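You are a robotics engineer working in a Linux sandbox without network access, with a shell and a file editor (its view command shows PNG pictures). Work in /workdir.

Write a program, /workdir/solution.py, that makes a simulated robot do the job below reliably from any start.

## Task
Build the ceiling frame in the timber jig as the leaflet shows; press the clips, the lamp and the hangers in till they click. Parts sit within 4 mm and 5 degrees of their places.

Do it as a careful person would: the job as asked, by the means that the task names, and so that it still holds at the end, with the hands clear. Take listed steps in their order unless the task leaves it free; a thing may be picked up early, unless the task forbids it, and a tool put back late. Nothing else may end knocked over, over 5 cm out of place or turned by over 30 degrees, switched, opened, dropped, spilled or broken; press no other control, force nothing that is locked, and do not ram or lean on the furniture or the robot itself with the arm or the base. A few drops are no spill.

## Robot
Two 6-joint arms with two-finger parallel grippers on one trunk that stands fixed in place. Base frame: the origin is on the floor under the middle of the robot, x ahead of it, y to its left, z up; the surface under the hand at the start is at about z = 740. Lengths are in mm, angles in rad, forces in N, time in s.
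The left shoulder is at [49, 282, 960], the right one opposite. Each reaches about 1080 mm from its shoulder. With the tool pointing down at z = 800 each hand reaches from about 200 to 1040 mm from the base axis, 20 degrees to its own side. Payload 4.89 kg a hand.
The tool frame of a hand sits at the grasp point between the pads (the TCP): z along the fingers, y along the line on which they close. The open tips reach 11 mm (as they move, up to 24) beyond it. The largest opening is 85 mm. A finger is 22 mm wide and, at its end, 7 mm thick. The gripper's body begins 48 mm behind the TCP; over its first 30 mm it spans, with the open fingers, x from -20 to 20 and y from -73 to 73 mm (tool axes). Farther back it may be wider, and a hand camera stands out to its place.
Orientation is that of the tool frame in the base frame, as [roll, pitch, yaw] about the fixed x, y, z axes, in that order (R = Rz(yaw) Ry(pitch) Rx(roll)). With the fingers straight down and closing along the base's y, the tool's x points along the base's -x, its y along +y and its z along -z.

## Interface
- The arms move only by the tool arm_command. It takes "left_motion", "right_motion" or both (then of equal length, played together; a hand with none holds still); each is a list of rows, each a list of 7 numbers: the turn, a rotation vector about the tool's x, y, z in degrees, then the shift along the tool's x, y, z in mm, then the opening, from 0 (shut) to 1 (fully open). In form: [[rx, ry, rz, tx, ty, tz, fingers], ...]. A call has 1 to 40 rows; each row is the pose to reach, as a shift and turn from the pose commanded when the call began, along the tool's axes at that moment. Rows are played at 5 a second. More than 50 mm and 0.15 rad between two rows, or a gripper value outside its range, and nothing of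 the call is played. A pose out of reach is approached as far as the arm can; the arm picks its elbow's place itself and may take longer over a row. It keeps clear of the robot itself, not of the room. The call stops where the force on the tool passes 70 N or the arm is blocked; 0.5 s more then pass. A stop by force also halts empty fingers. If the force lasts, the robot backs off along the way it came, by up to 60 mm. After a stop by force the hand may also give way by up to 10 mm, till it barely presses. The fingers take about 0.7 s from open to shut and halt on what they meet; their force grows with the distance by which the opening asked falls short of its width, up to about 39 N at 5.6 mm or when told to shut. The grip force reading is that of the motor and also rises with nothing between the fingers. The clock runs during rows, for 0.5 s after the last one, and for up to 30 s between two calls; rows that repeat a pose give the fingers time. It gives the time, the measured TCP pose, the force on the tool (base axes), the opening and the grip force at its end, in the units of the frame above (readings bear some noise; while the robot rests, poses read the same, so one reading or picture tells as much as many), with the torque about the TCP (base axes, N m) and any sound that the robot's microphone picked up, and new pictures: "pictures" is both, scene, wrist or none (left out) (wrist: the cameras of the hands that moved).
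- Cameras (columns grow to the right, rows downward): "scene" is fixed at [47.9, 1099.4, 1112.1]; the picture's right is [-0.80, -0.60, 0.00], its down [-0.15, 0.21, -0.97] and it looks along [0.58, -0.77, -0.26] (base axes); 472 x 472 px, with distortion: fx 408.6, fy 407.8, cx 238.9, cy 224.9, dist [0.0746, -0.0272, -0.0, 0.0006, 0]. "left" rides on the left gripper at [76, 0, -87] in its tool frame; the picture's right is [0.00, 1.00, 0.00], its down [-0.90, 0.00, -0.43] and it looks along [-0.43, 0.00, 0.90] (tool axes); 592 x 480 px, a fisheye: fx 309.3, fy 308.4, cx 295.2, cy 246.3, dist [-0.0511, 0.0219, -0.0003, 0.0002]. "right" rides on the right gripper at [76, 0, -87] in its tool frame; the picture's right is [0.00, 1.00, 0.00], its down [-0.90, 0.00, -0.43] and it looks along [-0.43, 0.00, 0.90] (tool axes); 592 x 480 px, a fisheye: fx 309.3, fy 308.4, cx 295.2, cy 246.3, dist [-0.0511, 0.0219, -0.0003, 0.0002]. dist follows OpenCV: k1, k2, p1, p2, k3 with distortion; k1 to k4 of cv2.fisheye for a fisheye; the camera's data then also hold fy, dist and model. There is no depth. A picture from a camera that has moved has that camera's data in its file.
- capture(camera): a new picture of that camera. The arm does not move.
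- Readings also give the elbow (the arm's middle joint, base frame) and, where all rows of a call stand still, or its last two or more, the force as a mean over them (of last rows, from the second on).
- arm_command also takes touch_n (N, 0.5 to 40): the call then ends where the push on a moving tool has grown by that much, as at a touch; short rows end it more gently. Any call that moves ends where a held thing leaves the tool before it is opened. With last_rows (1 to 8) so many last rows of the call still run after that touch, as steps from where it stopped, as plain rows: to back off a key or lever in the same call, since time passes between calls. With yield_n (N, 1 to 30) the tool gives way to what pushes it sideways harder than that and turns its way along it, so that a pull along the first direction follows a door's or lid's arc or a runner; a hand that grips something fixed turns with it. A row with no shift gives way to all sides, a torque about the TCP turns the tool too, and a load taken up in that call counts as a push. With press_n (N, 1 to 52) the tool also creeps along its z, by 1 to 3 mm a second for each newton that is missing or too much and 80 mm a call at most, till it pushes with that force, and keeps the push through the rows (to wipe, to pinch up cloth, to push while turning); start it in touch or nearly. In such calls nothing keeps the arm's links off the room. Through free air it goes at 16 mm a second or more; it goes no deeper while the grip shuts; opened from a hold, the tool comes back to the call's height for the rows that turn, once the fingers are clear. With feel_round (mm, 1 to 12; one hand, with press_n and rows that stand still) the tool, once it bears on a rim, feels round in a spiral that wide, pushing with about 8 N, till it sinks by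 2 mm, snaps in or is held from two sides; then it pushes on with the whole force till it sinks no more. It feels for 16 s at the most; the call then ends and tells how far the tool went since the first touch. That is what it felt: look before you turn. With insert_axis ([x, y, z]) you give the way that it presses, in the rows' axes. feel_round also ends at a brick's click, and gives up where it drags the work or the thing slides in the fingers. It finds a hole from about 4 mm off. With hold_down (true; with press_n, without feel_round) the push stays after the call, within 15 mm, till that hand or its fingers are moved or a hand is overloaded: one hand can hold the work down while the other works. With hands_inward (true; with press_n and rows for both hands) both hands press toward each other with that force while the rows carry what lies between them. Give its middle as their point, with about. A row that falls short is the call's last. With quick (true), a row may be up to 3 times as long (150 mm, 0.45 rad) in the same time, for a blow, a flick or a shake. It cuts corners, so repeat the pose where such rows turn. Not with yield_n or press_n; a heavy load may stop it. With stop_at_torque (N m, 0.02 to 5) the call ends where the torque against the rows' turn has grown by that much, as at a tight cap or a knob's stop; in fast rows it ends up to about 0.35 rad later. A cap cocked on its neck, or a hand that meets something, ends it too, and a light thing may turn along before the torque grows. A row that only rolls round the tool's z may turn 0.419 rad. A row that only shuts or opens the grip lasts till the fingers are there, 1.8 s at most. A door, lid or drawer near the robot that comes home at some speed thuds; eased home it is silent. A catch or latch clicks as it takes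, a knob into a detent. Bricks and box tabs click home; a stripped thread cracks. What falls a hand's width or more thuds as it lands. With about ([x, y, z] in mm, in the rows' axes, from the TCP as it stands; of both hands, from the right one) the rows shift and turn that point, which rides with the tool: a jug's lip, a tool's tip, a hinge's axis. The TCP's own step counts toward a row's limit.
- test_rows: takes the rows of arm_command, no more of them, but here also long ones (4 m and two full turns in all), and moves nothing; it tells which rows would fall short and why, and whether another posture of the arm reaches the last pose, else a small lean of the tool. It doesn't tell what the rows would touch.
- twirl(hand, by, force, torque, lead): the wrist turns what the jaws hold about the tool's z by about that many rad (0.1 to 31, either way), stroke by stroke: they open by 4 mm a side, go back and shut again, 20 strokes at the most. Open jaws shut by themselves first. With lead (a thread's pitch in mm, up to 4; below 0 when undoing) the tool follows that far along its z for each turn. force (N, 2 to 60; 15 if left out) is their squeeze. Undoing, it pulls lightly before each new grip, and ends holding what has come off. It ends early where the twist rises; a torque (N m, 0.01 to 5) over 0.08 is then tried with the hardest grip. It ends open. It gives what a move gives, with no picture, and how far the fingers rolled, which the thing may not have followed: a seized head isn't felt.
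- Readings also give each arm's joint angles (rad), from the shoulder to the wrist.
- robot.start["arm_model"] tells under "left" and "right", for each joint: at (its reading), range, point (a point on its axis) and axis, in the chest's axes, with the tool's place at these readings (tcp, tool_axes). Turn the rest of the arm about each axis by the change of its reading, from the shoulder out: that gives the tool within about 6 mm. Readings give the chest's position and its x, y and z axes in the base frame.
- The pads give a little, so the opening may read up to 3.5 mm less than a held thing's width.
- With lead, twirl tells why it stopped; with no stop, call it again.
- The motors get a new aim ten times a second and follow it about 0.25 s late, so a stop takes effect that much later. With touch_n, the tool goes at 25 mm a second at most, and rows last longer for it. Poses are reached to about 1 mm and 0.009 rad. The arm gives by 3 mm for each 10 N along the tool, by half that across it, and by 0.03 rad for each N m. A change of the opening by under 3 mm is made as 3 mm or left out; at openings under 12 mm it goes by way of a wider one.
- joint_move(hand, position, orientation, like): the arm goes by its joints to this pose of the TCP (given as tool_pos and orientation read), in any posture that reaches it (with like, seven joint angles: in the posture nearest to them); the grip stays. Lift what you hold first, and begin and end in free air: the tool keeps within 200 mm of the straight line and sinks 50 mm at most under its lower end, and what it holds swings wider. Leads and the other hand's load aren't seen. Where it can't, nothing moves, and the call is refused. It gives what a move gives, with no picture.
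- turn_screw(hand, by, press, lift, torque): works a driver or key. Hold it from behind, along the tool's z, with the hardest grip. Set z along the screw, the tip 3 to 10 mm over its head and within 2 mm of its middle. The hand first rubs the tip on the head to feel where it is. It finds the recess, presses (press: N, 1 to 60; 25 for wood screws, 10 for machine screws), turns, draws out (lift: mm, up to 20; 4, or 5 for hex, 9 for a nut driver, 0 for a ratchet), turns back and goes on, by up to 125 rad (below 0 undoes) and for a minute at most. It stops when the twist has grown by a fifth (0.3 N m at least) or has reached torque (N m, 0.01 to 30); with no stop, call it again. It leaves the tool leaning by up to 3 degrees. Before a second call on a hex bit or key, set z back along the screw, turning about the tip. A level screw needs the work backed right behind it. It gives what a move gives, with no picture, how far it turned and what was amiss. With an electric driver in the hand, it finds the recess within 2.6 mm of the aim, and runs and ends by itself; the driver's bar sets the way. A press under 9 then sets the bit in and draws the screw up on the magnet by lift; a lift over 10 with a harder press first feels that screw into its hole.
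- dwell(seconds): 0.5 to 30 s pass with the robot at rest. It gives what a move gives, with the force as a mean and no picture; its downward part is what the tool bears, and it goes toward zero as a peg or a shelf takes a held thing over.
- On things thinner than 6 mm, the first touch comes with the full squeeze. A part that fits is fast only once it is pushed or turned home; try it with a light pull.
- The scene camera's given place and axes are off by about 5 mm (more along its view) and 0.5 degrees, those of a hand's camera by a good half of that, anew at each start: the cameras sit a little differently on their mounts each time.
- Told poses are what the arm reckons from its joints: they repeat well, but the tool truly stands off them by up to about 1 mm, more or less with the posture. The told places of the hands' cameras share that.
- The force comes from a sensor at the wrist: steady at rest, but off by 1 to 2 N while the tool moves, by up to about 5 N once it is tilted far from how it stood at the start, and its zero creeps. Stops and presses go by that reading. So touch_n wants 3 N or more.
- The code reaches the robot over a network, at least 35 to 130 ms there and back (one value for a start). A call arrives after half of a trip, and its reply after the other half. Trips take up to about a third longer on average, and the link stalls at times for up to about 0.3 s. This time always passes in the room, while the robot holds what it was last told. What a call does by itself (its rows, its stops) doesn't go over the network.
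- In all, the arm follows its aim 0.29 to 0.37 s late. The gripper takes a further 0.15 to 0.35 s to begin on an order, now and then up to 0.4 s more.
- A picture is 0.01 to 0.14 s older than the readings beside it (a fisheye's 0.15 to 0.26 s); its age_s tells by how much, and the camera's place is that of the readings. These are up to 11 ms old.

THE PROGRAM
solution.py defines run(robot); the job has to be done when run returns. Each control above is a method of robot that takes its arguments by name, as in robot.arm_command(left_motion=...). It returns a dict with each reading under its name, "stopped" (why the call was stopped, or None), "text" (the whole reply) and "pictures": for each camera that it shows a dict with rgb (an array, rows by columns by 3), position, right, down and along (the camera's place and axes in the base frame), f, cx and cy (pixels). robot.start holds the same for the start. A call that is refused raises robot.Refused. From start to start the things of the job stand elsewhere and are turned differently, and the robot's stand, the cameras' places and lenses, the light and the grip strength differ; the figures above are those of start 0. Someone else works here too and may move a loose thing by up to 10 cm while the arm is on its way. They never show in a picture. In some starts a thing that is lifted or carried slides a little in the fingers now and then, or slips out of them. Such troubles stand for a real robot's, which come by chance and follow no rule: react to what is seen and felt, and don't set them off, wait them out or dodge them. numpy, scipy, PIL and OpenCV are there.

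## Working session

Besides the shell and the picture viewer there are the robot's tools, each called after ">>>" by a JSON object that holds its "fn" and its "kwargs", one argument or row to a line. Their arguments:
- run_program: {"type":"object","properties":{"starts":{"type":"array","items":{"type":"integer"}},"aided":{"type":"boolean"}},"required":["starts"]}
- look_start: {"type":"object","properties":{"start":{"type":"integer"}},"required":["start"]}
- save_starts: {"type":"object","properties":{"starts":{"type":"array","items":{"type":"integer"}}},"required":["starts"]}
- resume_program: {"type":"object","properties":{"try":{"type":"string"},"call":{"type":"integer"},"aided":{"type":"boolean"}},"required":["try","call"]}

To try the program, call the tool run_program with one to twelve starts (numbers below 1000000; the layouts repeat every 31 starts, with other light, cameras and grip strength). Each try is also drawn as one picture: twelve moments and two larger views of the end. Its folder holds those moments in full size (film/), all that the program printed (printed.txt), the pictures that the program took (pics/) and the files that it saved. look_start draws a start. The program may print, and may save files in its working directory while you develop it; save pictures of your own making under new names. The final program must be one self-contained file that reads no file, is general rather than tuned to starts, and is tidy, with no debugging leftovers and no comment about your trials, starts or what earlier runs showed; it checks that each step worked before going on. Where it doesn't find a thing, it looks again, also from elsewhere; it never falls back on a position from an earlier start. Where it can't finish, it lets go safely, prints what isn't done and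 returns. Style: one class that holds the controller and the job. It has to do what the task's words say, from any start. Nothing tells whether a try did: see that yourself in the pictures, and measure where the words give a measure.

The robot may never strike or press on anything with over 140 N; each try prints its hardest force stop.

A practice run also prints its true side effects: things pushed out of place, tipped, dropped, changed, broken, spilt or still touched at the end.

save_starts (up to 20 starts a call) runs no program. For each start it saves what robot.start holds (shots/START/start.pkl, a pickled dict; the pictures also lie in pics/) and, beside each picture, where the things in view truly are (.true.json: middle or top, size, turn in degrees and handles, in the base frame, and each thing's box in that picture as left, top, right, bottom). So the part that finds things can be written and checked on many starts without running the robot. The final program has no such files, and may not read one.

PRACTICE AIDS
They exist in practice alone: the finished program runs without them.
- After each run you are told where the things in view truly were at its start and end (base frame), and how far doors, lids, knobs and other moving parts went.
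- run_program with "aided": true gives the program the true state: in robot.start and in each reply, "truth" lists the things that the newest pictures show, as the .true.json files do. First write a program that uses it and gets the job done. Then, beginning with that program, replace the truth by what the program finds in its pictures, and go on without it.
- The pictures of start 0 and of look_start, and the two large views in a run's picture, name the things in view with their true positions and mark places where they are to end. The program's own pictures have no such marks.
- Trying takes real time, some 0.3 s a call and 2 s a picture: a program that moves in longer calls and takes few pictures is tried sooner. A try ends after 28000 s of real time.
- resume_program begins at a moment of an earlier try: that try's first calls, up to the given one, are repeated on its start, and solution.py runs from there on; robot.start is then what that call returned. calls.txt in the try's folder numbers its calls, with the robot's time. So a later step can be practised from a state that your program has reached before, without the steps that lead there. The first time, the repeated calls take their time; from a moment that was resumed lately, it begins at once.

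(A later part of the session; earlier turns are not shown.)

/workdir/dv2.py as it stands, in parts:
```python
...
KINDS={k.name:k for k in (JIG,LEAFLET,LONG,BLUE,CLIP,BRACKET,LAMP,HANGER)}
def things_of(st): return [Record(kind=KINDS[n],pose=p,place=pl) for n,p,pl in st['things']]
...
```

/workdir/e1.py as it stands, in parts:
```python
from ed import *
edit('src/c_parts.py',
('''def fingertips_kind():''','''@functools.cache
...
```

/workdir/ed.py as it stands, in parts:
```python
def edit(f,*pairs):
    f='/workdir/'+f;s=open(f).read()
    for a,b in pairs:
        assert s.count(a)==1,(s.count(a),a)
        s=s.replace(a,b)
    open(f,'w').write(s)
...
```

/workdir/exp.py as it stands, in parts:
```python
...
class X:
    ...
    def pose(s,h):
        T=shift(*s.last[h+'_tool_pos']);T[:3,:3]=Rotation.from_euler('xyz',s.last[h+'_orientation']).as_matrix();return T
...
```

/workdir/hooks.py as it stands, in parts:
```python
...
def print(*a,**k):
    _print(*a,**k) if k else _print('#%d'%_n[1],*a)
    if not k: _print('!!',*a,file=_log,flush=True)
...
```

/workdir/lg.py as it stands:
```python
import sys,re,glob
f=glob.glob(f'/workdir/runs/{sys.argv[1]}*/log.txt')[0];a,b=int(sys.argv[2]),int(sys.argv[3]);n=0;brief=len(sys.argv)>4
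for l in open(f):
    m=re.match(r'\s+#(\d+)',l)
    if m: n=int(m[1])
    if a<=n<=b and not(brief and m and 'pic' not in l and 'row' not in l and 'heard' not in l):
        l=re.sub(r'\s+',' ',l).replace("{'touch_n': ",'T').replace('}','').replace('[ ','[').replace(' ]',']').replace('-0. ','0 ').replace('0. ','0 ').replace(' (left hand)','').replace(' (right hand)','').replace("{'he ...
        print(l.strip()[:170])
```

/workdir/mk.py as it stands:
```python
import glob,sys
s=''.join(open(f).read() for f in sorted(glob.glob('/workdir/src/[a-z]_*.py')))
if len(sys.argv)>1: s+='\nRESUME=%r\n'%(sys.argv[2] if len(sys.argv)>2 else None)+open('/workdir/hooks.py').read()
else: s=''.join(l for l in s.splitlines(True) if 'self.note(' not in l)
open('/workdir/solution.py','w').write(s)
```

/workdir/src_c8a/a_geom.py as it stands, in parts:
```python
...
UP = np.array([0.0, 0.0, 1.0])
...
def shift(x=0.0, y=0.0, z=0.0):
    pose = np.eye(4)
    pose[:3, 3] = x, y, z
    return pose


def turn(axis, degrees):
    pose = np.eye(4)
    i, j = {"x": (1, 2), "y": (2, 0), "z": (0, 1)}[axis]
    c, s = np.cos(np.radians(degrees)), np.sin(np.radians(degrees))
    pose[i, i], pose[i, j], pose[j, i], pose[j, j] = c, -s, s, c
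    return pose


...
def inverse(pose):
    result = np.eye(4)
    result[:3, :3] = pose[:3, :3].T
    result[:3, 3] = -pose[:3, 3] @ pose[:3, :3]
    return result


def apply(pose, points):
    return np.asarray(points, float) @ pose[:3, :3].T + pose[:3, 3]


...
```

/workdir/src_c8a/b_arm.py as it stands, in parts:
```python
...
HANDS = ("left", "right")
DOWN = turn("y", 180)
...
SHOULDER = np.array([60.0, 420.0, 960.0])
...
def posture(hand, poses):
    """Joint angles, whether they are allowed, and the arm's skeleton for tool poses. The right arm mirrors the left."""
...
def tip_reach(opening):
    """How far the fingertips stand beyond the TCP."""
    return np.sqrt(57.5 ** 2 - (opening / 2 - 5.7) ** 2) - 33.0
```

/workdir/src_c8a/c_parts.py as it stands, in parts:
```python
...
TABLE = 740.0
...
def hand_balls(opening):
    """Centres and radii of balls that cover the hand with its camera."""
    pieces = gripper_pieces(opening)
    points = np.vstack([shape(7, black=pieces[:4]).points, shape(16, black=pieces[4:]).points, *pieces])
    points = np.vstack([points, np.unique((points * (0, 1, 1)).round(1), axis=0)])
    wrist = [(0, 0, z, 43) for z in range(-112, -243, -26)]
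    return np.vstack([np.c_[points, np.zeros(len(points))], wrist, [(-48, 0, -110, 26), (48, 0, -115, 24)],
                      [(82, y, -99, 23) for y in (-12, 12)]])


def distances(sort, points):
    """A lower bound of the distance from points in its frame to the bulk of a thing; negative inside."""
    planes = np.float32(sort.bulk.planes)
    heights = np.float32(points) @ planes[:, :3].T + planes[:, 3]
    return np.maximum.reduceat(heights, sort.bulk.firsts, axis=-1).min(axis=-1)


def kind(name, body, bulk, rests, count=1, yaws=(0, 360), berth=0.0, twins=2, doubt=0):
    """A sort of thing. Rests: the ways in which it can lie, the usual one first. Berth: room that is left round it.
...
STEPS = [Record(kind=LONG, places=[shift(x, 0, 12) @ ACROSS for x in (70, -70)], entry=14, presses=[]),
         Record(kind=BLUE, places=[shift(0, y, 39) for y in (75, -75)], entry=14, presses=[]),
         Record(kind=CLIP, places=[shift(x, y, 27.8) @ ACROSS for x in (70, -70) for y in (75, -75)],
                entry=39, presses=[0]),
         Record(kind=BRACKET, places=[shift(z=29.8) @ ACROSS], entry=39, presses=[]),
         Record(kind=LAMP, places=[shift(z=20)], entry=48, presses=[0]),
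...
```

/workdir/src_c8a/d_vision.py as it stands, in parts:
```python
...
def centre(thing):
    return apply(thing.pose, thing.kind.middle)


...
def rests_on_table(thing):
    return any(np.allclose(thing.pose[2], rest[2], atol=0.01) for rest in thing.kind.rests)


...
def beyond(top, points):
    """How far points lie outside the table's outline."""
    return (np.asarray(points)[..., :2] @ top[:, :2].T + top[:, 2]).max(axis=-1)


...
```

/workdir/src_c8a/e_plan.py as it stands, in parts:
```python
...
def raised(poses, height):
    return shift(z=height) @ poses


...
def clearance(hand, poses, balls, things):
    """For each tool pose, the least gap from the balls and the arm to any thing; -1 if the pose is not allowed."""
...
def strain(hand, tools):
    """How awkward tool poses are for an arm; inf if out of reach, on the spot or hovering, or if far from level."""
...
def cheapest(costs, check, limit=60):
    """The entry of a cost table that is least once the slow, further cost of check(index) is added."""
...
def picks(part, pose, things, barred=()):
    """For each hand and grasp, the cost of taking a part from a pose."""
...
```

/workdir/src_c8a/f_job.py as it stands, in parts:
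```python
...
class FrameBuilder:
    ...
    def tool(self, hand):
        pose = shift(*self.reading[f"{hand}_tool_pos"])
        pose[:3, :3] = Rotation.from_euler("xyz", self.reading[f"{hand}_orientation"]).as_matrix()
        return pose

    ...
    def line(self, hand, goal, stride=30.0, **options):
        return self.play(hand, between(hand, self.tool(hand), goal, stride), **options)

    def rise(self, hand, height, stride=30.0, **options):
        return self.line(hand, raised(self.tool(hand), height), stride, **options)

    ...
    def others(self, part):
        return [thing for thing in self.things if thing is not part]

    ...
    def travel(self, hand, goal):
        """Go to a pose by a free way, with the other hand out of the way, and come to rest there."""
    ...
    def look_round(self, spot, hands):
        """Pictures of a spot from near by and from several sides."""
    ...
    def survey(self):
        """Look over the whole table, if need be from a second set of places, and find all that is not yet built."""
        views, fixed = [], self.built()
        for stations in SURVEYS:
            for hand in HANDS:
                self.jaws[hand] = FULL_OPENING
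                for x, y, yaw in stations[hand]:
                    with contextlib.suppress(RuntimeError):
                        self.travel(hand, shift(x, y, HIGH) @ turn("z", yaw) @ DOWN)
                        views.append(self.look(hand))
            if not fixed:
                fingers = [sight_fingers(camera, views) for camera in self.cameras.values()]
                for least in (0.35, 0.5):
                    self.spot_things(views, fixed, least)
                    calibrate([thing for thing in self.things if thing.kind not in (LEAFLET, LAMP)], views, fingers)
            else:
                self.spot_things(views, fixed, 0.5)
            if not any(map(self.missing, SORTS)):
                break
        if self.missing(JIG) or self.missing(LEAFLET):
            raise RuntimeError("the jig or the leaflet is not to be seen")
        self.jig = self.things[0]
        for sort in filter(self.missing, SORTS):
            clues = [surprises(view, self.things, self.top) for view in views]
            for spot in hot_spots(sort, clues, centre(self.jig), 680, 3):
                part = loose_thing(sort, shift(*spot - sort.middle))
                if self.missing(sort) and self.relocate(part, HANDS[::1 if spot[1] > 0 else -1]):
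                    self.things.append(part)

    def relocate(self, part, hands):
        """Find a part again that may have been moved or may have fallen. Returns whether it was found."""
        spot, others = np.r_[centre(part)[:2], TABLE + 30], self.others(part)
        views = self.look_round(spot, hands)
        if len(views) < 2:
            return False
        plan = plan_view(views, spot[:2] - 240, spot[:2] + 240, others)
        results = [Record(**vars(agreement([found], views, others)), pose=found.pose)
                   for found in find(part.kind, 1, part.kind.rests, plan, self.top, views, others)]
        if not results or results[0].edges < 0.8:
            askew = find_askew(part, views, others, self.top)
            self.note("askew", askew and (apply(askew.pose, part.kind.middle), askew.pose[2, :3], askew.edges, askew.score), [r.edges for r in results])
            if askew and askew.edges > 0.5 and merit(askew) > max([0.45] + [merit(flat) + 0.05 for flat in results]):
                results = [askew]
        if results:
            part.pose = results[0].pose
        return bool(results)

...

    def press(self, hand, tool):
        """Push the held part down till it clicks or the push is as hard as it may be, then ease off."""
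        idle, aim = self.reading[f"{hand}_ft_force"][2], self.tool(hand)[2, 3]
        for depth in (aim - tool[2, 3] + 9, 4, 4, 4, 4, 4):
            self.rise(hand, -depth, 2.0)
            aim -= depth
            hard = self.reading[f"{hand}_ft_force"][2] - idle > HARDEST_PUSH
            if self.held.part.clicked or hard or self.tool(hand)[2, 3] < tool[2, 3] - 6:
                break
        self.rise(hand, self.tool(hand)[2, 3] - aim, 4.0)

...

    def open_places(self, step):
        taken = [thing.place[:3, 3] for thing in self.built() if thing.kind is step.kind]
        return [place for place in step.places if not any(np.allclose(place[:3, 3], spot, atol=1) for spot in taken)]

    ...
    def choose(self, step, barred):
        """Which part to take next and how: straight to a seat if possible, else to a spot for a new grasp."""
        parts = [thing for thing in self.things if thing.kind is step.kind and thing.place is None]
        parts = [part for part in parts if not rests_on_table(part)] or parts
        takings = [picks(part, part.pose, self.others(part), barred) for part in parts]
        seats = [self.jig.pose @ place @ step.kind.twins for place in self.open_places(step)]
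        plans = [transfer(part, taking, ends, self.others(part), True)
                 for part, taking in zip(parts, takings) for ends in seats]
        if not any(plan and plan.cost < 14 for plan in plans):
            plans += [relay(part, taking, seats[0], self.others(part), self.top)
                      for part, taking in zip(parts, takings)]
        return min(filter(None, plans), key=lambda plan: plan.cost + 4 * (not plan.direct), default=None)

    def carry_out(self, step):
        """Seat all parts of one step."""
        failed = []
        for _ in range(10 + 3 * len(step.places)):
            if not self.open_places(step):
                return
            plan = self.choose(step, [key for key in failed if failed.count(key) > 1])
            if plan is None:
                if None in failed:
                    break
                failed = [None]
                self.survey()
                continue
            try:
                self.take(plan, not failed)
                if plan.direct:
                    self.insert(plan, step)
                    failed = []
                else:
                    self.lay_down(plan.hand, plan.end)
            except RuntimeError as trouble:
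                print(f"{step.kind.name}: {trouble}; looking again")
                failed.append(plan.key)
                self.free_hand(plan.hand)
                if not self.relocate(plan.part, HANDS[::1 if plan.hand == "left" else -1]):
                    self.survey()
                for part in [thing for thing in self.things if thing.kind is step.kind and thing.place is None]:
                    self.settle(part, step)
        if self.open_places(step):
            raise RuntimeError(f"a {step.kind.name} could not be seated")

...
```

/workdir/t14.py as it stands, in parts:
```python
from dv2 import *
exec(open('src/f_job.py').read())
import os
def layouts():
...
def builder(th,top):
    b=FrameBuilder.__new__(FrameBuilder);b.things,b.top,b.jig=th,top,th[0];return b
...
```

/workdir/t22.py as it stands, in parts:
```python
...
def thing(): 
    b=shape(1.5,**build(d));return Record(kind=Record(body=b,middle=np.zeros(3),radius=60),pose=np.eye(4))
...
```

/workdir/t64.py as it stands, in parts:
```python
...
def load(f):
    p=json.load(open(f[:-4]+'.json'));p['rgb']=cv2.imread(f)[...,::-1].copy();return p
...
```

```bash
cd /workdir; export OMP_NUM_THREADS=1 OPENBLAS_NUM_THREADS=1; python - <<'EOF'
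from ed import *
edit('src/c_parts.py',("""    wrist = [(0, 0, z, 43) for z in range(-112, -243, -26)]
""","""    wrist = [(0, 0, -68, 20)] + [(0, 0, z, 43) for z in range(-112, -243, -26)]
"""))
open('src/e_plan.py','a').write('''

def strokes(part, things, top):
    """The shifts by which a part can slide on the table to a more open or a nearer spot, the best first."""
    points, results = apply(part.pose, part.kind.bulk.points), []
    for heading in range(0, 360, 20):
        stroke = turn("z", heading)[:3, 0] * 90
        swept = points + np.linspace(0, stroke, 7)[:, None]
        gaps = np.min([distances(thing.kind, apply(inverse(thing.pose), swept)) for thing in things]
                      + [-beyond(top, swept)], axis=(0, 2))
        x, y, _ = centre(part) + stroke
        if gaps[1:].min() > min(gaps[0], 10):
            results.append((max(np.hypot(x - SHOULDER[0], abs(y) - SHOULDER[1]), 880) - min(gaps[-1], 60), stroke))
    return [stroke for _, stroke in sorted(results, key=lambda result: result[0])]


def drag_way(part, things, top):
    """How shut fingertips can draw a part along by its top: the hand, its pose there and the stroke; or None."""
    stoutest = apply(part.pose, max(part.kind.bulk.pieces, key=lambda piece: np.ptp(piece, axis=0).prod()))
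    spot = np.r_[stoutest.mean(axis=0)[:2], stoutest[:, 2].max()]
    tools = np.array([shift(*spot) @ turn("z", heading) @ turn("y", tilt) @ DOWN
                      @ shift(-11 * np.sign(tilt), 0, -tip_reach(0))
                      for heading in range(0, 360, 20) for tilt in range(-60, 61, 15)])
    costs = np.array([strain(hand, tools) for hand in HANDS])
    for stroke in strokes(part, things, top):
        def check(index):
            poses = [shift(*stroke * share + UP * height) @ tools[index[1]]
                     for share in (0, 0.5, 1) for height in (0, 40)]
            gap = clearance(HANDS[index[0]], poses, hand_balls(0), things).min()
            return 30 / gap if gap > 3 else np.inf
        index = cheapest(costs, check)[1]
        if index:
            return HANDS[index[0]], tools[index[1]], stroke
    return None
''')
edit('src/f_job.py',("""    def press(self, hand, tool):
""",'''    def drag(self, part, hand, tool, stroke):
        """Draw a part along the table with the shut fingertips pressed on its top."""
        self.jaws[hand] = 0
        self.travel(hand, raised(tool, 30))
        self.line(hand, raised(tool, TABLE + 4 - apply(tool, hand_balls(0)[:, :3])[:, 2].min()), 3.0, touch_n=6)
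        self.line(hand, shift(*stroke) @ self.tool(hand), 5.0, touch_n=20)
        part.pose = shift(*stroke) @ part.pose
        self.rise(hand, 50)

    def press(self, hand, tool):
'''),
("""    def open_places(self, step):
""","""    def loose(self, step):
        return [thing for thing in self.things if thing.kind is step.kind and thing.place is None]

    def open_places(self, step):
"""),
("""        parts = [thing for thing in self.things if thing.kind is step.kind and thing.place is None]
        parts = [part for part in parts if not rests_on_table(part)] or parts
""","""        parts = [part for part in self.loose(step) if not rests_on_table(part)] or self.loose(step)
"""),
("""                for part in [thing for thing in self.things if thing.kind is step.kind and thing.place is None]:
""","""                for part in self.loose(step):
"""),
('''    def carry_out(self, step):
        """Seat all parts of one step."""
        failed = []
''','''    def bring_near(self, step):
        """Draw a part that no grasp can take to an easier spot. Returns whether there was one and it is seen again."""
        for part in filter(rests_on_table, self.loose(step)):
            way = drag_way(part, self.others(part), self.top)
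            if way:
                with contextlib.suppress(RuntimeError):
                    self.drag(part, *way)
                return self.relocate(part, way[0])
        return False

    def carry_out(self, step):
        """Seat all parts of one step."""
        failed, searches = [], 0
'''),
("""                if None in failed:
                    break
                failed = [None]
                self.survey()
                continue
""","""                failed, searches = [], searches + 1
                if searches > 4:
                    break
                if searches == 3 or not self.bring_near(step):
                    self.survey()
                continue
"""),
("""self.relocate(plan.part, HANDS[::1 if plan.hand == "left" else -1])""","self.relocate(plan.part, plan.hand)"),
("""self.relocate(part, HANDS[::1 if spot[1] > 0 else -1])""","self.relocate(part, HANDS[int(spot[1] < 0)])"),
("    def relocate(self, part, hands):","    def relocate(self, part, hand):"),
("views = self.look_round(spot, hands)","views = self.look_round(spot, HANDS[::1 if hand == \"left\" else -1])"),
)
EOF
ls runs/021_start132/state*; sed -n '249,253p' runs/021_start132/calls.txt | cut -c1-150
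cat > t80.py <<'EOF'
from t14 import *
st=pickle.load(open('runs/021_start132/state251.pkl','rb'));b=builder(things_of(st),st['top'])
print({k.name[:6]:len(k.grasps) for k in KINDS.values()})
p=b.loose(STEPS[-1])[0];t0=time.time();w=drag_way(p,b.others(p),b.top);print(centre(p),w and (w[0],w[1][:3,3],tilt(w[1]),w[1][:3,0],w[1][:3,2],w[2],posture(w[0],w[1])[0]),time.time()-t0)
p.pose=shift(*w[2])@p.pose;q=b.choose(STEPS[-1],[]);print(q and (q.cost,q.direct))
EOF
python t80.py
```

```text
runs/021_start132/state020.pkl
runs/021_start132/state037.pkl
runs/021_start132/state053.pkl
runs/021_start132/state069.pkl
runs/021_start132/state086.pkl
runs/021_start132/state105.pkl
runs/021_start132/state124.pkl
runs/021_start132/state144.pkl
runs/021_start132/state165.pkl
runs/021_start132/state181.pkl
runs/021_start132/state200.pkl
runs/021_start132/state218.pkl
runs/021_start132/state232.pkl
runs/021_start132/state251.pkl
runs/021_start132/state269.pkl
249 547.2 s arm_command
250 548.3 s arm_command
251 548.4 s capture
252 557.7 s arm_command
253 560.7 s arm_command
{'jig': 0, 'leafle': 0, 'long c': 462, 'blue-e': 468, 'cross ': 308, 'lamp b': 144, 'spot l': 360, 'ceilin': 1092}
[1106.42  343.45  756.  ] ('left', array([1063.46,  328.78,  787.47]), 30, array([-0.87,  0.  , -0.5 ]), array([ 0.5 ,  0.  , -0.87]), array([-90.,   0.,   0.]), array([[-0.05,  1.34,  0.51,  2.38,  1.55, -0.04]])) 0.07233858108520508
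(np.float64(7.4768103361327904), False)
```

```bash
cd /workdir; export OMP_NUM_THREADS=1 OPENBLAS_NUM_THREADS=1; python mk.py dev /workdir/runs/021_start132/state251.pkl; python -c "import solution" && rm -f log.txt
```

```text
(no output)
```

>>> {"fn": "resume_program", "kwargs": {
  "try": "021_start132",
  "call": 251,
  "aided": true
}}

```text
start 132: the program ran to its end; ended at 696 s after 45 calls; force stops 0; side effects: none; picture: runs/022_start132/film.png
truly, at the start (base frame, mm): long channel middle [851.0, 269.0, 753.0], turned -6.0 degrees; blue-ended channel middle [777.0, 501.0, 753.0], turned 165.0 degrees; long channel middle [783.0, 379.0, 753.0], turned 4.0 degrees; blue-ended channel middle [812.0, -166.0, 753.0], turned 1.0 degrees; lamp bracket middle [912.0, -302.0, 753.0], turned -76.0 degrees; cross clip middle [683.0, -390.0, 760.0], turned -176.0 degrees; cross clip middle [903.0, -481.0, 760.0], turned -167.0 degrees; ceiling hanger middle [1005.0, 514.0, 756.0], turned 47.0 degrees; cross clip middle [721.0, -262.0, 760.0], turned 109.0 degrees; cross clip middle [796.0, -460.0, 760.0], turned -139.0 degrees; ceiling hanger middle [801.0, -359.0, 756.0], turned 17.0 degrees; spot lamp middle [1033.0, -230.0, 767.0], turned -17.0 degrees
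truly, at the end (base frame, mm): long channel middle [906.0, 50.0, 765.0], turned -90.0 degrees; blue-ended channel middle [835.0, 125.0, 792.0], turned 180.0 degrees; long channel middle [766.0, 50.0, 765.0], turned -90.0 degrees; blue-ended channel middle [835.0, -25.0, 792.0], turned 0.0 degrees; lamp bracket middle [836.0, 50.0, 783.0], turned -90.0 degrees; cross clip middle [906.0, 125.0, 788.0], turned 90.0 degrees; cross clip middle [906.0, -25.0, 788.0], turned -90.0 degrees; ceiling hanger middle [835.0, 125.0, 852.0], turned 0.0 degrees; cross clip middle [766.0, 125.0, 788.0], turned 90.0 degrees; cross clip middle [766.0, -25.0, 788.0], turned -90.0 degrees; ceiling hanger middle [835.0, -25.0, 852.0], turned 180.0 degrees; spot lamp middle [836.0, 50.0, 795.0], turned -152.0 degrees
```

```bash
cd /workdir; python lg.py 022 251 400 | cut -c1-170 | head -70
```

```text
#252 t557 r 33 [400.2 -620.7 1060.7] F [0.4 0 0.1] w 42.1
#253 t561 l 19 [1063.3 328.6 817.4] F [0.2 1.8 -0.7] w 0.0
#254 t564 l 16 T6 [1063.6 328.8 798.1] F [0.8 1. 1.7] w 0.0 row 10: touch
#255 t568 l 19 T20 [973.8 328.5 798.4] F [2.7 1.5 1.8] w 0.0
#256 t570 l 2 [974.1 328.7 847.] F [0.1 1.4 -1.1] w 0.0
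#257 t575 l 21 [980.2 394.8 918.] F [0.8 1.6 0.] w 84.8
#258 pic 0
fit jig [-0.4 -0.2 -0.2 0 0 -0.] e0.77 c0.40 sh0.61
#259 t580 l 17 [974.9 346.7 924.] F [-0.1 0.5 -0.7] w 84.8
#260 pic 1
fit jig [0.4 -0.3 -0.2 0 0 0.] e0.84 c0.64 sh0.71
#261 t584 l 17 [973.4 298.6 917.4] F [0.4 1.1 -0.7] w 84.8
#262 pic 2
fit jig [0 0.4 0 0 0 -0.] e0.93 c0.93 sh0.01
* askew (array([994.5, 301.4, 757.]), array([-1. , -0.1, -0.1]), np.float64(0.20693707907663367), np.float64(0.22340244254626487)) [np.float64(0.7699307785060574)]
relocated True [1023. 344.5 756.] [-1. 0 0.] true [([1023.0, 345.0, 756.0], 90)]
== ceiling hanger RELAY left cost 7.5 from [1023. 344.5 756.] to [740.1 -188.1 756.] tilt 15,15
#263 t617 l 9 [999.8 328.7 825.2] F [-0.4 1.4 -0.6] w 55.9
#264 pic 3
* close [-0.1 0.1 0.3 -0.1 0 0.] 0.87 0.7
#265 t619 l 1 [999.2 327.7 814.9] F [0.1 0.1 -0.7] w 55.9
#266 t621 l 5 T6 [1000.2 328.2 770.4] F [-0.2 0.9 -0.3] w 55.9
#267 t623 l 1 [1000.1 328.5 770.5] F [-0.4 1.2 -0.7] w 32.0
#268 t624 l 2 [1000.3 328.5 820.] F [-0.4 1. -2.7] w 32.0
#269 pic 4
inhand [-0.3 -0.1 -0.5 0 -0.7 0.1] e0.85
HELD true [-23.6 0.2 20.7] mine [-24. -0.1 20.4] tilt 90 89 yaw -47.0 29
#270 t633 l 34 [756.7 -216.2 809.] F [-0.5 1.6 -1.3] w 32.0
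#271 pic 5
inhand [-0.1 0.2 0.6 0 0.2 -0.2] e0.84
HELD true [-23.3 0.3 21.3] mine [-24.1 0.1 21.1] tilt 91 90 yaw 111.0 116
#272 t635 l 1 [755.7 -215.2 788.5] F [0.1 0.7 -0.7] w 32.0
#273 t637 l 10 T4 [755.7 -215.7 770.7] F [0.2 1.9 1.2] w 32.0 row 7: touch
#274 t639 l 1 [755.6 -215.7 770.6] F [0.2 1.6 0.4] w 42.1
#275 t640 l 2 [755.4 -215.6 825.4] F [0.8 0.8 -0.2] w 42.1
== ceiling hanger direct right cost 4.9 from [770 -240 756.] to [835.9 124.8 792.3] tilt 45,45
#276 t648 l 23 [400 620.5 1059.1] F [0.1 1. -0.7] w 42.1
#277 t654 r 30 [763.3 -227.8 821.3] F [2.1 0.1 1.6] w 55.9
#278 pic 6
* close [-0.2 -0.1 -0.2 0.2 0 -0.] 0.86 0.99
#279 t656 r 1 [762.3 -227.1 811.8] F [2.2 -0.3 1.6] w 55.9
#280 t659 r 5 T6 [762.4 -227.8 766.3] F [2. -0.3 1.7] w 55.9
#281 t661 r 1 [762.3 -227.9 766.3] F [2. -0.6 1.8] w 32.0
#282 t662 r 2 [762. -227.6 816.3] F [2.3 -0.1 0.1] w 32.0
#283 pic 7
inhand [0.3 0.4 -0.2 0 0 -0.1] e0.92
HELD true [-17.4 0 -2.7] mine [-17. 0.4 -2.9] tilt 90 90 yaw -74.0 -110
#284 t671 r 36 [827.1 123.5 878.7] F [-1.2 1.2 -2.9] w 32.0
#285 pic 8
inhand [-0.4 -0.3 0.5 -0.1 -0.3 0.1] e0.88
HELD true [-16.4 0.6 -2.4] mine [-17.3 0.1 -2.5] tilt 0 0 yaw 0.0 0
fit jig [0.5 -0.1 0.4 -0.1 0 -0.1] e0.68 c0.50 sh0.91
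#286 t673 r 2 [825.7 124.8 868.5] F [-1.5 1.3 -2.8] w 32.0
#287 t675 r 3 T6 [826. 125. 857.7] F [-1.5 1.1 -2.9] w 32.0
#288 t677 r 9 T6 [825.6 124.4 839.8] F [-0.9 1.1 -1.2] w 32.0 row 9: touch
* touch [-0.3 -0.2 1.2]
#289 t679 r 6 [825.4 124.6 839.3] F [-2. -0.4 13.3] w 32.0
#290 t681 r 3 [825.7 124.5 838.] F [-2.6 -1. 18.9] w 32.0 'snap'
#291 t682 r 4 [825.7 124.5 838.] F [-1.4 0.9 0.5] w 32.0
#292 t684 r 1 [825.7 124.5 837.1] F [-1.1 1.6 -2.2] w 42.1
#293 t685 r 2 [825.8 124.5 892.] F [-1.3 1.6 -3.] w 42.1
#294 t686 r 2 [825.7 124.6 892.6] F [-1.1 1.3 -3.] w 42.1
#295 pic 9
fit jig [0.6 0 0.1 0 0 -0.1] e0.67 c0.53 sh0.93
fit ceilin [-0.8 -0.1 0 0 0 0.1] e0.73 c0.49 sh1.00
* seated [-0.8 -0.1 0 0 0 0.1] 0.73
#296 t696 r 38 [396.7 -619.2 1057.3] F [0.7 -0.5 -0.3] w 42.1
```

```bash
cd /workdir; export OMP_NUM_THREADS=1 OPENBLAS_NUM_THREADS=1; python - <<'EOF'
from ed import *
edit('src/e_plan.py',("@ shift(-11 * np.sign(tilt), 0, -tip_reach(0))","@ shift(11 * np.sign(tilt), 0, -tip_reach(0))"))
edit('src/f_job.py',("self.line(hand, shift(*stroke) @ self.tool(hand), 5.0, touch_n=20)","self.line(hand, shift(*stroke - UP) @ self.tool(hand), 5.0, touch_n=20)"))
EOF
cat > t81.py <<'EOF'
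from t14 import *
import collections
L=layouts();rng=np.random.default_rng(int(sys.argv[1]));C=collections.Counter();t0=time.time()
while time.time()-t0<float(sys.argv[2]):
    s=rng.choice(sorted(L));T,top=L[s];T=[Record(**vars(t)) for t in T];b=builder(T,top)
    k=rng.integers(6)
    for st in STEPS[:k]:
        for t,pl in zip([t for t in b.things if t.kind is st.kind],st.places): t.place=pl;t.pose=b.jig.pose@pl
    st=STEPS[k];p=rng.choice(b.loose(st));c0=centre(p);O=b.others(p)
    for _ in range(50):
        a=rng.uniform(0,6.3);xy=c0[:2]+(centre(b.jig)-c0)[:2]*rng.uniform(0,.6)*rng.integers(2)+rng.uniform(40,140)*np.array([np.cos(a),np.sin(a)])
        p.pose=shift(*xy)@turn('z',rng.uniform(0,360))@p.kind.rests[0 if rng.uniform()<.7 else rng.integers(len(p.kind.rests))]
        P=apply(p.pose,p.kind.bulk.points)
        if beyond(top,P).max()<0 and all(distances(t.kind,apply(inverse(t.pose),P)).min()>1 and distances(p.kind,apply(inverse(p.pose)@t.pose,t.kind.bulk.points)).min()>1 for t in O): break
    else: continue
    c1=centre(p);n=0
    while not np.isfinite(picks(p,p.pose,O)).any() and n<4:
        w=drag_way(p,O,top)
        if w is None: n=-1;break
        p.pose=shift(*w[2])@p.pose;n+=1
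    C[st.kind.name[:9],n]+=1
    if n in(-1,4): print('stuck',s,p.kind.name,c1.round(),centre(p).round(),p.pose[2,:3].round(1),'reach %.0f'%np.hypot(c1[0]-60,abs(c1[1])-420),flush=True)
print(sorted(C.items()))
EOF
python t81.py 1 240 > /tmp/o1 & python t81.py 2 240 > /tmp/o2; wait; cat /tmp/o1 /tmp/o2 | cut -c1-700 | tail -50
```

```text
stuck 1 blue-ended channel [750. 509. 770.] [771. 567. 770.] [0. 1. 0.] reach 696
stuck 12 long channel [609. 363. 770.] [609. 541. 770.] [0. 1. 0.] reach 551
stuck 16 ceiling hanger [1156. -191.  756.] [1156. -191.  756.] [-1.  0.  0.] reach 1120
stuck 26 blue-ended channel [731. 670. 770.] [752. 612. 770.] [0. 1. 0.] reach 716
stuck 14 lamp bracket [ 707. -129.  753.] [686. -71. 753.] [ 0.  0. -1.] reach 709
stuck 23 blue-ended channel [746. 688. 770.] [717. 521. 770.] [0. 1. 0.] reach 737
stuck 25 long channel [837. 350. 770.] [837. 350. 770.] [0. 1. 0.] reach 780
stuck 9 lamp bracket [758. -20. 753.] [803. -98. 753.] [ 0.  0. -1.] reach 805
stuck 30 blue-ended channel [845. 411. 770.] [776. 530. 770.] [0. 1. 0.] reach 785
stuck 13 long channel [835. 234. 770.] [835. 234. 770.] [0. 1. 0.] reach 797
stuck 12 lamp bracket [ 729. -354.  753.] [ 735. -323.  753.] [ 0.  0. -1.] reach 672
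stuck 24 lamp bracket [ 871. -160.  753.] [ 771. -218.  753.] [ 0.  0. -1.] reach 851
stuck 24 lamp bracket [ 868. -126.  753.] [ 694. -157.  753.] [ 0.  0. -1.] reach 860
stuck 10 long channel [848. 382. 770.] [848. 382. 770.] [0. 1. 0.] reach 789
stuck 19 lamp bracket [ 820. -247.  753.] [ 820. -247.  753.] [ 0.  0. -1.] reach 780
stuck 16 lamp bracket [ 820. -203.  753.] [ 841. -145.  753.] [ 0.  0. -1.] reach 790
stuck 8 lamp bracket [ 897. -244.  753.] [ 728. -244.  753.] [ 0.  0. -1.] reach 855
[(('blue-ende', 0), 41), (('blue-ende', 4), 4), (('ceiling h', -1), 1), (('ceiling h', 0), 44), (('ceiling h', 1), 1), (('cross cli', 0), 52), (('lamp brac', 0), 30), (('lamp brac', 1), 1), (('lamp brac', 4), 8), (('long chan', -1), 2), (('long chan', 0), 33), (('long chan', 4), 2), (('spot lamp', 0), 27)]
stuck 14 lamp bracket [894. -35. 753.] [724. -96. 753.] [ 0.  0. -1.] reach 918
stuck 19 spot lamp [1159. -358.  767.] [1159. -358.  767.] [-1.   0.   0.1] reach 1101
stuck 0 blue-ended channel [ 508. -133.  770.] [ 513. -102.  770.] [0. 1. 0.] reach 532
stuck 9 long channel [739. 491. 770.] [935. 579. 770.] [0. 1. 0.] reach 683
stuck 19 ceiling hanger [988. -13. 756.] [988. -13. 756.] [-1.  0.  0.] reach 1013
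stuck 1 lamp bracket [ 932. -140.  753.] [ 932. -317.  753.] [ 0.  0. -1.] reach 916
stuck 26 blue-ended channel [722. 651. 770.] [902. 651. 770.] [0. 1. 0.] reach 701
stuck 6 blue-ended channel [650. 618. 770.] [890. 451. 770.] [0. 1. 0.] reach 622
stuck 3 blue-ended channel [ 603. -157.  770.] [ 603. -157.  770.] [0. 1. 0.] reach 603
stuck 21 lamp bracket [1034. -383.  753.] [ 875. -440.  753.] [ 0.  0. -1.] reach 974
stuck 25 lamp bracket [1125. -217.  753.] [1125. -217.  753.] [0. 0. 1.] reach 1084
stuck 16 ceiling hanger [1124. -157.  756.] [1124. -157.  756.] [-1.  0.  0.] reach 1097
stuck 7 long channel [611. 411. 770.] [960. 411. 770.] [0. 1. 0.] reach 551
stuck 20 ceiling hanger [968.  80. 756.] [968.  80. 756.] [-1.  0.  0.] reach 970
stuck 23 lamp bracket [1026. -241.  753.] [ 727. -194.  753.] [ 0.  0. -1.] reach 982
stuck 8 lamp bracket [ 932. -178.  753.] [ 773. -236.  753.] [ 0.  0. -1.] reach 905
stuck 12 blue-ended channel [727. 521. 770.] [801. 609. 770.] [0. 1. 0.] reach 674
stuck 7 blue-ended channel [ 586. -157.  770.] [ 586. -157.  770.] [0. 1. 0.] reach 588
[(('blue-ende', -1), 2), (('blue-ende', 0), 26), (('blue-ende', 4), 4), (('ceiling h', -1), 3), (('ceiling h', 0), 52), (('ceiling h', 1), 3), (('cross cli', 0), 48), (('cross cli', 2), 1), (('lamp brac', -1), 1), (('lamp brac', 0), 27), (('lamp brac', 4), 5), (('long chan', 0), 27), (('long chan', 4), 2), (('spot lamp', -1), 1), (('spot lamp', 0), 37), (('spot lamp', 1), 1)]
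```

```bash
cd /workdir; export OMP_NUM_THREADS=1 OPENBLAS_NUM_THREADS=1; python mk.py dev; python -c "import solution" && rm -f log.txt
```

```text
(no output)
```

>>> {"fn": "run_program", "kwargs": {
  "starts": [138,139,140,141,142,144],
  "aided": true
}}

```text
start 138: the program ran to its end; ended at 848 s after 323 calls; force stops 0; side effects: none; picture: runs/023_start138/film.png
truly, at the start (base frame, mm): long channel middle [758.0, 418.0, 753.0], turned 1.0 degrees; blue-ended channel middle [763.0, 701.0, 753.0], turned 104.0 degrees; long channel middle [762.0, 510.0, 753.0], turned 4.0 degrees; blue-ended channel middle [707.0, -16.0, 753.0], turned 0.0 degrees; lamp bracket middle [732.0, -233.0, 753.0], turned 7.0 degrees; cross clip middle [655.0, -107.0, 760.0], turned 7.0 degrees; cross clip middle [720.0, -383.0, 760.0], turned -55.0 degrees; ceiling hanger middle [999.0, 495.0, 756.0], turned -126.0 degrees; cross clip middle [762.0, -117.0, 760.0], turned -26.0 degrees; cross clip middle [1065.0, -209.0, 760.0], turned -172.0 degrees; ceiling hanger middle [983.0, -106.0, 756.0], turned 82.0 degrees; spot lamp middle [839.0, -232.0, 767.0], turned 88.0 degrees
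truly, at the end (base frame, mm): long channel middle [855.0, 200.0, 765.0], turned -90.0 degrees; blue-ended channel middle [784.0, 275.0, 792.0], turned 0.0 degrees; long channel middle [715.0, 201.0, 765.0], turned 90.0 degrees; blue-ended channel middle [785.0, 125.0, 792.0], turned 0.0 degrees; lamp bracket middle [785.0, 201.0, 783.0], turned 90.0 degrees; cross clip middle [855.0, 125.0, 788.0], turned 90.0 degrees; cross clip middle [715.0, 126.0, 788.0], turned -90.0 degrees; ceiling hanger middle [785.0, 125.0, 852.0], turned -180.0 degrees; cross clip middle [856.0, 275.0, 788.0], turned 90.0 degrees; cross clip middle [715.0, 276.0, 788.0], turned -90.0 degrees; ceiling hanger middle [784.0, 275.0, 852.0], turned -180.0 degrees; spot lamp middle [785.0, 201.0, 795.0], turned -146.0 degrees
#165 cross clip: the part is not where it was; looking again
#229 spot lamp: the part slipped out of the fingers; looking again

start 139: the program ran to its end; ended at 703 s after 289 calls; force stops 0; side effects: none; picture: runs/023_start139/film.png
truly, at the start (base frame, mm): long channel middle [821.0, 370.0, 753.0], turned 0.0 degrees; blue-ended channel middle [814.0, 619.0, 753.0], turned -165.0 degrees; long channel middle [784.0, 460.0, 753.0], turned -1.0 degrees; blue-ended channel middle [768.0, -61.0, 753.0], turned -2.0 degrees; lamp bracket middle [905.0, -177.0, 753.0], turned -92.0 degrees; cross clip middle [763.0, -159.0, 760.0], turned -159.0 degrees; cross clip middle [706.0, -321.0, 760.0], turned -16.0 degrees; ceiling hanger middle [1004.0, 374.0, 756.0], turned 75.0 degrees; cross clip middle [928.0, -278.0, 760.0], turned -92.0 degrees; cross clip middle [843.0, -278.0, 760.0], turned -73.0 degrees; ceiling hanger middle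 [1011.0, -56.0, 756.0], turned 78.0 degrees; spot lamp middle [928.0, -390.0, 767.0], turned -24.0 degrees
truly, at the end (base frame, mm): long channel middle [905.0, 150.0, 765.0], turned -90.0 degrees; blue-ended channel middle [835.0, 225.0, 792.0], turned -180.0 degrees; long channel middle [766.0, 150.0, 765.0], turned 90.0 degrees; blue-ended channel middle [835.0, 75.0, 792.0], turned 0.0 degrees; lamp bracket middle [835.0, 150.0, 783.0], turned -90.0 degrees; cross clip middle [765.0, 75.0, 788.0], turned -90.0 degrees; cross clip middle [905.0, 75.0, 788.0], turned 89.0 degrees; ceiling hanger middle [835.0, 75.0, 852.0], turned -180.0 degrees; cross clip middle [905.0, 225.0, 788.0], turned 90.0 degrees; cross clip middle [766.0, 225.0, 788.0], turned -90.0 degrees; ceiling hanger middle [835.0, 225.0, 852.0], turned -180.0 degrees; spot lamp middle [835.0, 150.0, 795.0], turned -135.0 degrees
#216 ceiling hanger: the part is not where it was; looking again

start 140: the program ran to its end; ended at 678 s after 278 calls; force stops 0; side effects: none; picture: runs/023_start140/film.png
truly, at the start (base frame, mm): long channel middle [766.0, 378.0, 753.0], turned -1.0 degrees; blue-ended channel middle [827.0, 673.0, 753.0], turned -165.0 degrees; long channel middle [759.0, 495.0, 753.0], turned 10.0 degrees; blue-ended channel middle [753.0, -63.0, 753.0], turned -3.0 degrees; lamp bracket middle [906.0, -211.0, 753.0], turned -119.0 degrees; cross clip middle [637.0, -208.0, 760.0], turned 66.0 degrees; cross clip middle [753.0, -355.0, 760.0], turned -123.0 degrees; ceiling hanger middle [1104.0, 485.0, 756.0], turned -177.0 degrees; cross clip middle [747.0, -218.0, 760.0], turned -95.0 degrees; cross clip middle [652.0, -342.0,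 760.0], turned -23.0 degrees; ceiling hanger middle [1038.0, -179.0, 756.0], turned 82.0 degrees; spot lamp middle [937.0, -349.0, 767.0], turned 50.0 degrees
truly, at the end (base frame, mm): long channel middle [854.0, 150.0, 765.0], turned -90.0 degrees; blue-ended channel middle [785.0, 225.0, 792.0], turned -180.0 degrees; long channel middle [715.0, 150.0, 765.0], turned 90.0 degrees; blue-ended channel middle [785.0, 75.0, 792.0], turned 0.0 degrees; lamp bracket middle [786.0, 151.0, 783.0], turned -90.0 degrees; cross clip middle [715.0, 225.0, 788.0], turned 90.0 degrees; cross clip middle [854.0, 75.0, 788.0], turned -90.0 degrees; ceiling hanger middle [785.0, 75.0, 852.0], turned -180.0 degrees; cross clip middle [715.0, 75.0, 788.0], turned -90.0 degrees; cross clip middle [854.0, 225.0, 788.0], turned 90.0 degrees; ceiling hanger middle [785.0, 225.0, 852.0], turned -180.0 degrees; spot lamp middle [786.0, 151.0, 795.0], turned -134.0 degrees
#218 ceiling hanger: the part is not where it was; looking again

start 141: the program ran to its end; ended at 601 s after 272 calls; force stops 0; side effects: none; picture: runs/023_start141/film.png
truly, at the start (base frame, mm): long channel middle [629.0, 373.0, 753.0], turned 1.0 degrees; blue-ended channel middle [686.0, 651.0, 753.0], turned -45.0 degrees; long channel middle [682.0, 474.0, 753.0], turned -2.0 degrees; blue-ended channel middle [647.0, -85.0, 753.0], turned -4.0 degrees; lamp bracket middle [847.0, -161.0, 753.0], turned 96.0 degrees; cross clip middle [520.0, 76.0, 761.0], turned -98.0 degrees; cross clip middle [528.0, -207.0, 760.0], turned -174.0 degrees; ceiling hanger middle [948.0, 620.0, 756.0], turned 69.0 degrees; cross clip middle [620.0, -344.0, 760.0], turned 91.0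 degrees; cross clip middle [773.0, -296.0, 760.0], turned 81.0 degrees; ceiling hanger middle [648.0, -225.0, 756.0], turned 87.0 degrees; spot lamp middle [711.0, -411.0, 767.0], turned -73.0 degrees
truly, at the end (base frame, mm): long channel middle [615.0, 149.0, 765.0], turned 90.0 degrees; blue-ended channel middle [684.0, 225.0, 792.0], turned 0.0 degrees; long channel middle [755.0, 150.0, 765.0], turned 90.0 degrees; blue-ended channel middle [684.0, 75.0, 792.0], turned 0.0 degrees; lamp bracket middle [685.0, 150.0, 783.0], turned -90.0 degrees; cross clip middle [615.0, 224.0, 788.0], turned -90.0 degrees; cross clip middle [755.0, 225.0, 788.0], turned -90.0 degrees; ceiling hanger middle [684.0, 225.0, 852.0], turned 180.0 degrees; cross clip middle [755.0, 75.0, 788.0], turned 90.0 degrees; cross clip middle [615.0, 74.0, 788.0], turned 90.0 degrees; ceiling hanger middle [684.0, 75.0, 852.0], turned 180.0 degrees; spot lamp middle [685.0, 150.0, 795.0], turned -150.0 degrees
#209 ceiling hanger: the part slipped out of the fingers; looking again

start 142: the program ran to its end; ended at 609 s after 256 calls; force stops 0; side effects: none; picture: runs/023_start142/film.png
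truly, at the start (base frame, mm): long channel middle [768.0, 224.0, 753.0], turned 3.0 degrees; blue-ended channel middle [718.0, 484.0, 753.0], turned 15.0 degrees; long channel middle [761.0, 319.0, 753.0], turned 0.0 degrees; blue-ended channel middle [712.0, -209.0, 753.0], turned -3.0 degrees; lamp bracket middle [827.0, -322.0, 753.0], turned -105.0 degrees; cross clip middle [710.0, -523.0, 760.0], turned -12.0 degrees; cross clip middle [613.0, -463.0, 760.0], turned 106.0 degrees; ceiling hanger middle [1003.0, 308.0, 756.0], turned -119.0 degrees; cross clip middle [634.0, -365.0, 760.0], turned 10.0 degrees; cross clip middle [851.0, -508.0, 760.0], turned 110.0 degrees; ceiling hanger middle [1024.0, -310.0, 756.0], turned -61.0 degrees; spot lamp middle [943.0, -494.0, 767.0], turned 74.0 degrees
truly, at the end (base frame, mm): long channel middle [715.0, 0.0, 765.0], turned -90.0 degrees; blue-ended channel middle [786.0, 75.0, 792.0], turned 0.0 degrees; long channel middle [856.0, -1.0, 765.0], turned -90.0 degrees; blue-ended channel middle [784.0, -75.0, 792.0], turned 0.0 degrees; lamp bracket middle [786.0, 0.0, 783.0], turned -90.0 degrees; cross clip middle [856.0, 74.0, 788.0], turned 90.0 degrees; cross clip middle [856.0, -76.0, 788.0], turned 90.0 degrees; ceiling hanger middle [784.0, -75.0, 852.0], turned -180.0 degrees; cross clip middle [715.0, 75.0, 788.0], turned -90.0 degrees; cross clip middle [716.0, -75.0, 788.0], turned 90.0 degrees; ceiling hanger middle [786.0, 75.0, 852.0], turned 180.0 degrees; spot lamp middle [786.0, 0.0, 795.0], turned -158.0 degrees

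start 144: the program ran to its end; ended at 630 s after 269 calls; force stops 0; side effects: none; picture: runs/023_start144/film.png
truly, at the start (base frame, mm): long channel middle [768.0, 366.0, 753.0], turned -3.0 degrees; blue-ended channel middle [736.0, 636.0, 753.0], turned 117.0 degrees; long channel middle [832.0, 458.0, 753.0], turned -179.0 degrees; blue-ended channel middle [738.0, -72.0, 753.0], turned -1.0 degrees; lamp bracket middle [751.0, -368.0, 753.0], turned -169.0 degrees; cross clip middle [710.0, -176.0, 760.0], turned -76.0 degrees; cross clip middle [619.0, -260.0, 760.0], turned -89.0 degrees; ceiling hanger middle [1023.0, 575.0, 756.0], turned 122.0 degrees; cross clip middle [819.0, -183.0, 760.0], turned -6.0 degrees; cross clip middle [938.0, -230.0, 760.0], turned 28.0 degrees; ceiling hanger middle [924.0, -23.0, 756.0], turned 142.0 degrees; spot lamp middle [735.0, -269.0, 767.0], turned 179.0 degrees
truly, at the end (base frame, mm): long channel middle [855.0, 150.0, 765.0], turned -90.0 degrees; blue-ended channel middle [786.0, 225.0, 792.0], turned -180.0 degrees; long channel middle [715.0, 150.0, 765.0], turned -90.0 degrees; blue-ended channel middle [784.0, 76.0, 792.0], turned -180.0 degrees; lamp bracket middle [785.0, 151.0, 783.0], turned 90.0 degrees; cross clip middle [715.0, 75.0, 788.0], turned -90.0 degrees; cross clip middle [715.0, 225.0, 788.0], turned 90.0 degrees; ceiling hanger middle [784.0, 76.0, 852.0], turned 179.0 degrees; cross clip middle [855.0, 75.0, 788.0], turned -90.0 degrees; cross clip middle [855.0, 225.0, 788.0], turned 90.0 degrees; ceiling hanger middle [786.0, 225.0, 852.0], turned 180.0 degrees; spot lamp middle [785.0, 151.0, 795.0], turned -135.0 degrees
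```

View /workdir/runs/023_start138/film.png

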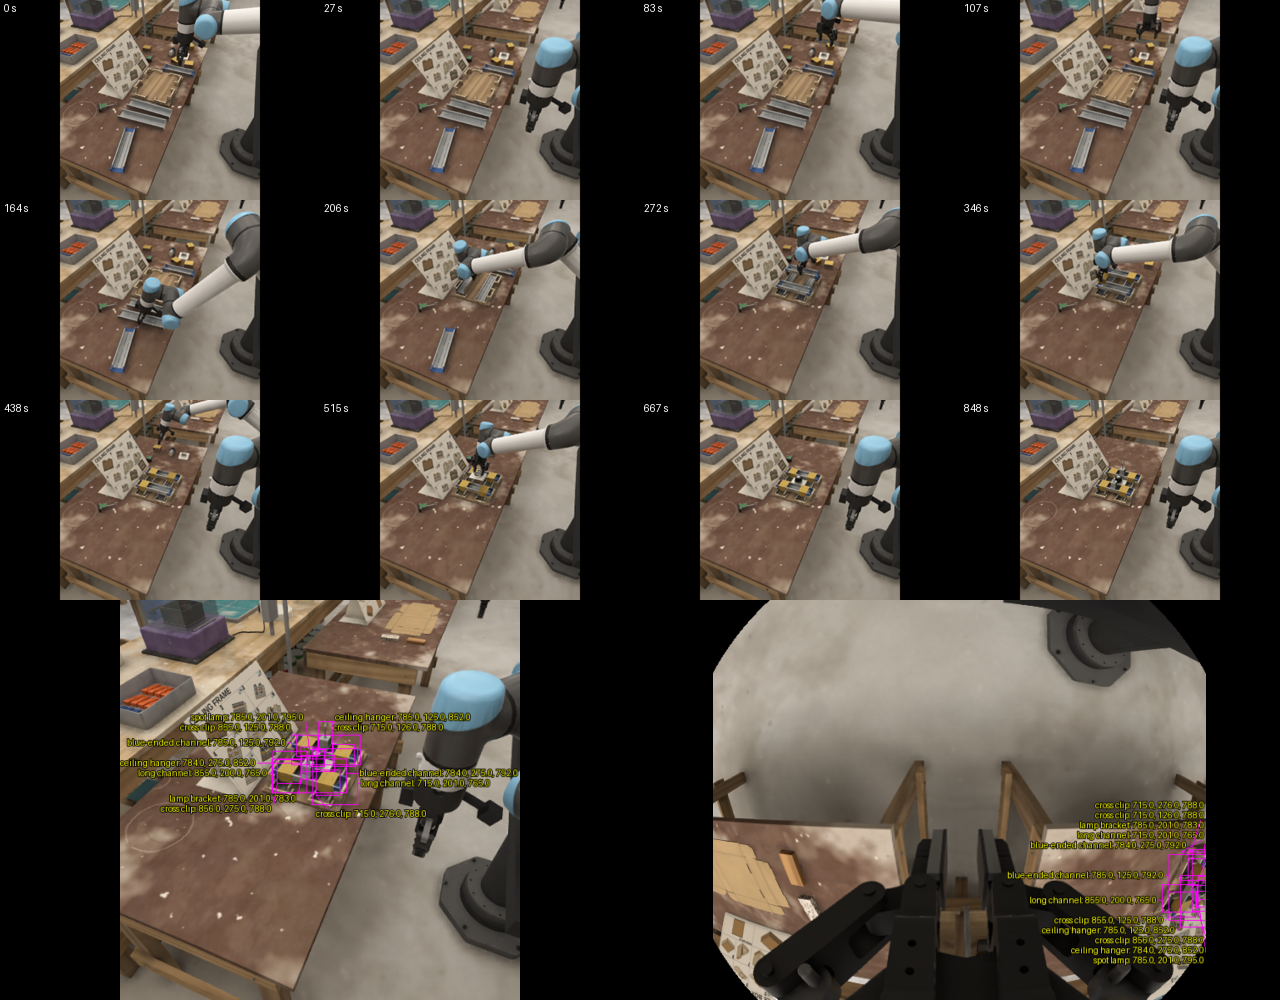

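```bash
cd /workdir; python st.py 023 | tail -22 | cut -c1-220; python lg.py 023_start138 222 262 b | cut -c1-170 | grep -v "fit jig\| pic "
```

```text
023_start144/ 201 spot lamp 1 [ 2.7  -0.5   0.   -0.    0.    0.    0.43]
('cross clip', "'snap'") 24
('spot lamp', "'snap'") 6
('ceiling hanger', "'snap'") 12
long channel 12 max [0.5 0.6 0.2] edges [0.87 0.89 0.95] {1: 11, 2: 1} close [0.95 0.97 0.99] F 10
blue-ended channel 12 max [0.6 0.6 0.3] edges [0.92 0.93 0.94] {1: 12} close [0.97 0.97 0.98] F 5
cross clip 24 max [0.7 1.1 0.3] edges [0.76 0.82 0.97] {1: 24} close [0.08 0.88 0.95] F 30
lamp bracket 6 max [0.7 0.9 0.3] edges [0.73 0.74 0.85] {1: 6} close [0.75 0.77 0.87] F 3
spot lamp 6 max [2.7 0.5 0. ] edges [0.43 0.48 0.66] {1: 4, 2: 2} close [0.5  0.51 0.65] F 24
ceiling hanger 12 max [1.5 0.5 0.3] edges [0.69 0.71 0.8 ] {1: 12} close [0.1  0.78 0.86] F 24
fit lamp b [-0.2 0.5 0 0 0 -0.1] e0.77 c0.46 sh0.81
* seated [-0.2 0.5 0 0 0 -0.1] 0.77
== spot lamp direct right cost 5.0 from [839.8 -231.5 766.6] to [785.4 200.6 760.] tilt 38,45
* close [-0.1 -0.3 0.4 0.4 0 -0.] 0.5 0.58
#229 t549 r 2 [837.2 -261.2 830.1] F [0.3 -1. -1.] w 32.9 row 2: the held thing left the tool
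!! spot lamp: the part slipped out of the fingers; looking again
* askew (array([845. , -238.7, 766.5]), array([-0.9, 0.3, 0.1]), np.float64(0.6983708173436052), np.float64(0.623040898950593)) [np.float64(0.6627448604087561)]
relocated True [845. -239.1 766.6] [-1. 0 0.1] true [([845.0, -239.0, 767.0], 83)]
== spot lamp direct right cost 5.0 from [845. -239.1 766.6] to [785.4 200.6 760.] tilt 38,45
* close [-0.2 -0.3 0.2 0.5 0 -0.1] 0.56 0.59
inhand [0.6 0.1 -0.1 0 1.2 0.] e0.73
HELD true [14.8 -0.4 28.1] mine [15.2 0.1 28.] tilt 83 84 yaw 28.0 -94
inhand [-0.2 0.2 0.3 0 1.2 0.] e0.72
HELD true [15.6 -0.6 28.8] mine [15.3 0.3 28.] tilt 1 1 yaw -147.0 45
#249 t623 r 19 T6 [777.6 193.7 827.5] F [-0.5 -0.5 1.] w 43.7 row 19: touch
* touch [0.3 0.3 1.7]
#251 t626 r 3 [778. 193.8 824.9] F [0.3 -0.2 20.7] w 43.7 'snap'
fit spot l [1.1 0.2 0 0 0 0.] e0.72 c0.77 sh0.86
* seated [1.1 0.2 0 0 0 0.] 0.72
== ceiling hanger RELAY left cost 8.1 from [999.7 496.6 756.] to [761.9 -60.1 756.] tilt 15,15
* close [-0.3 0.4 1. 0.4 0 -0.] 0.86 0.99
```

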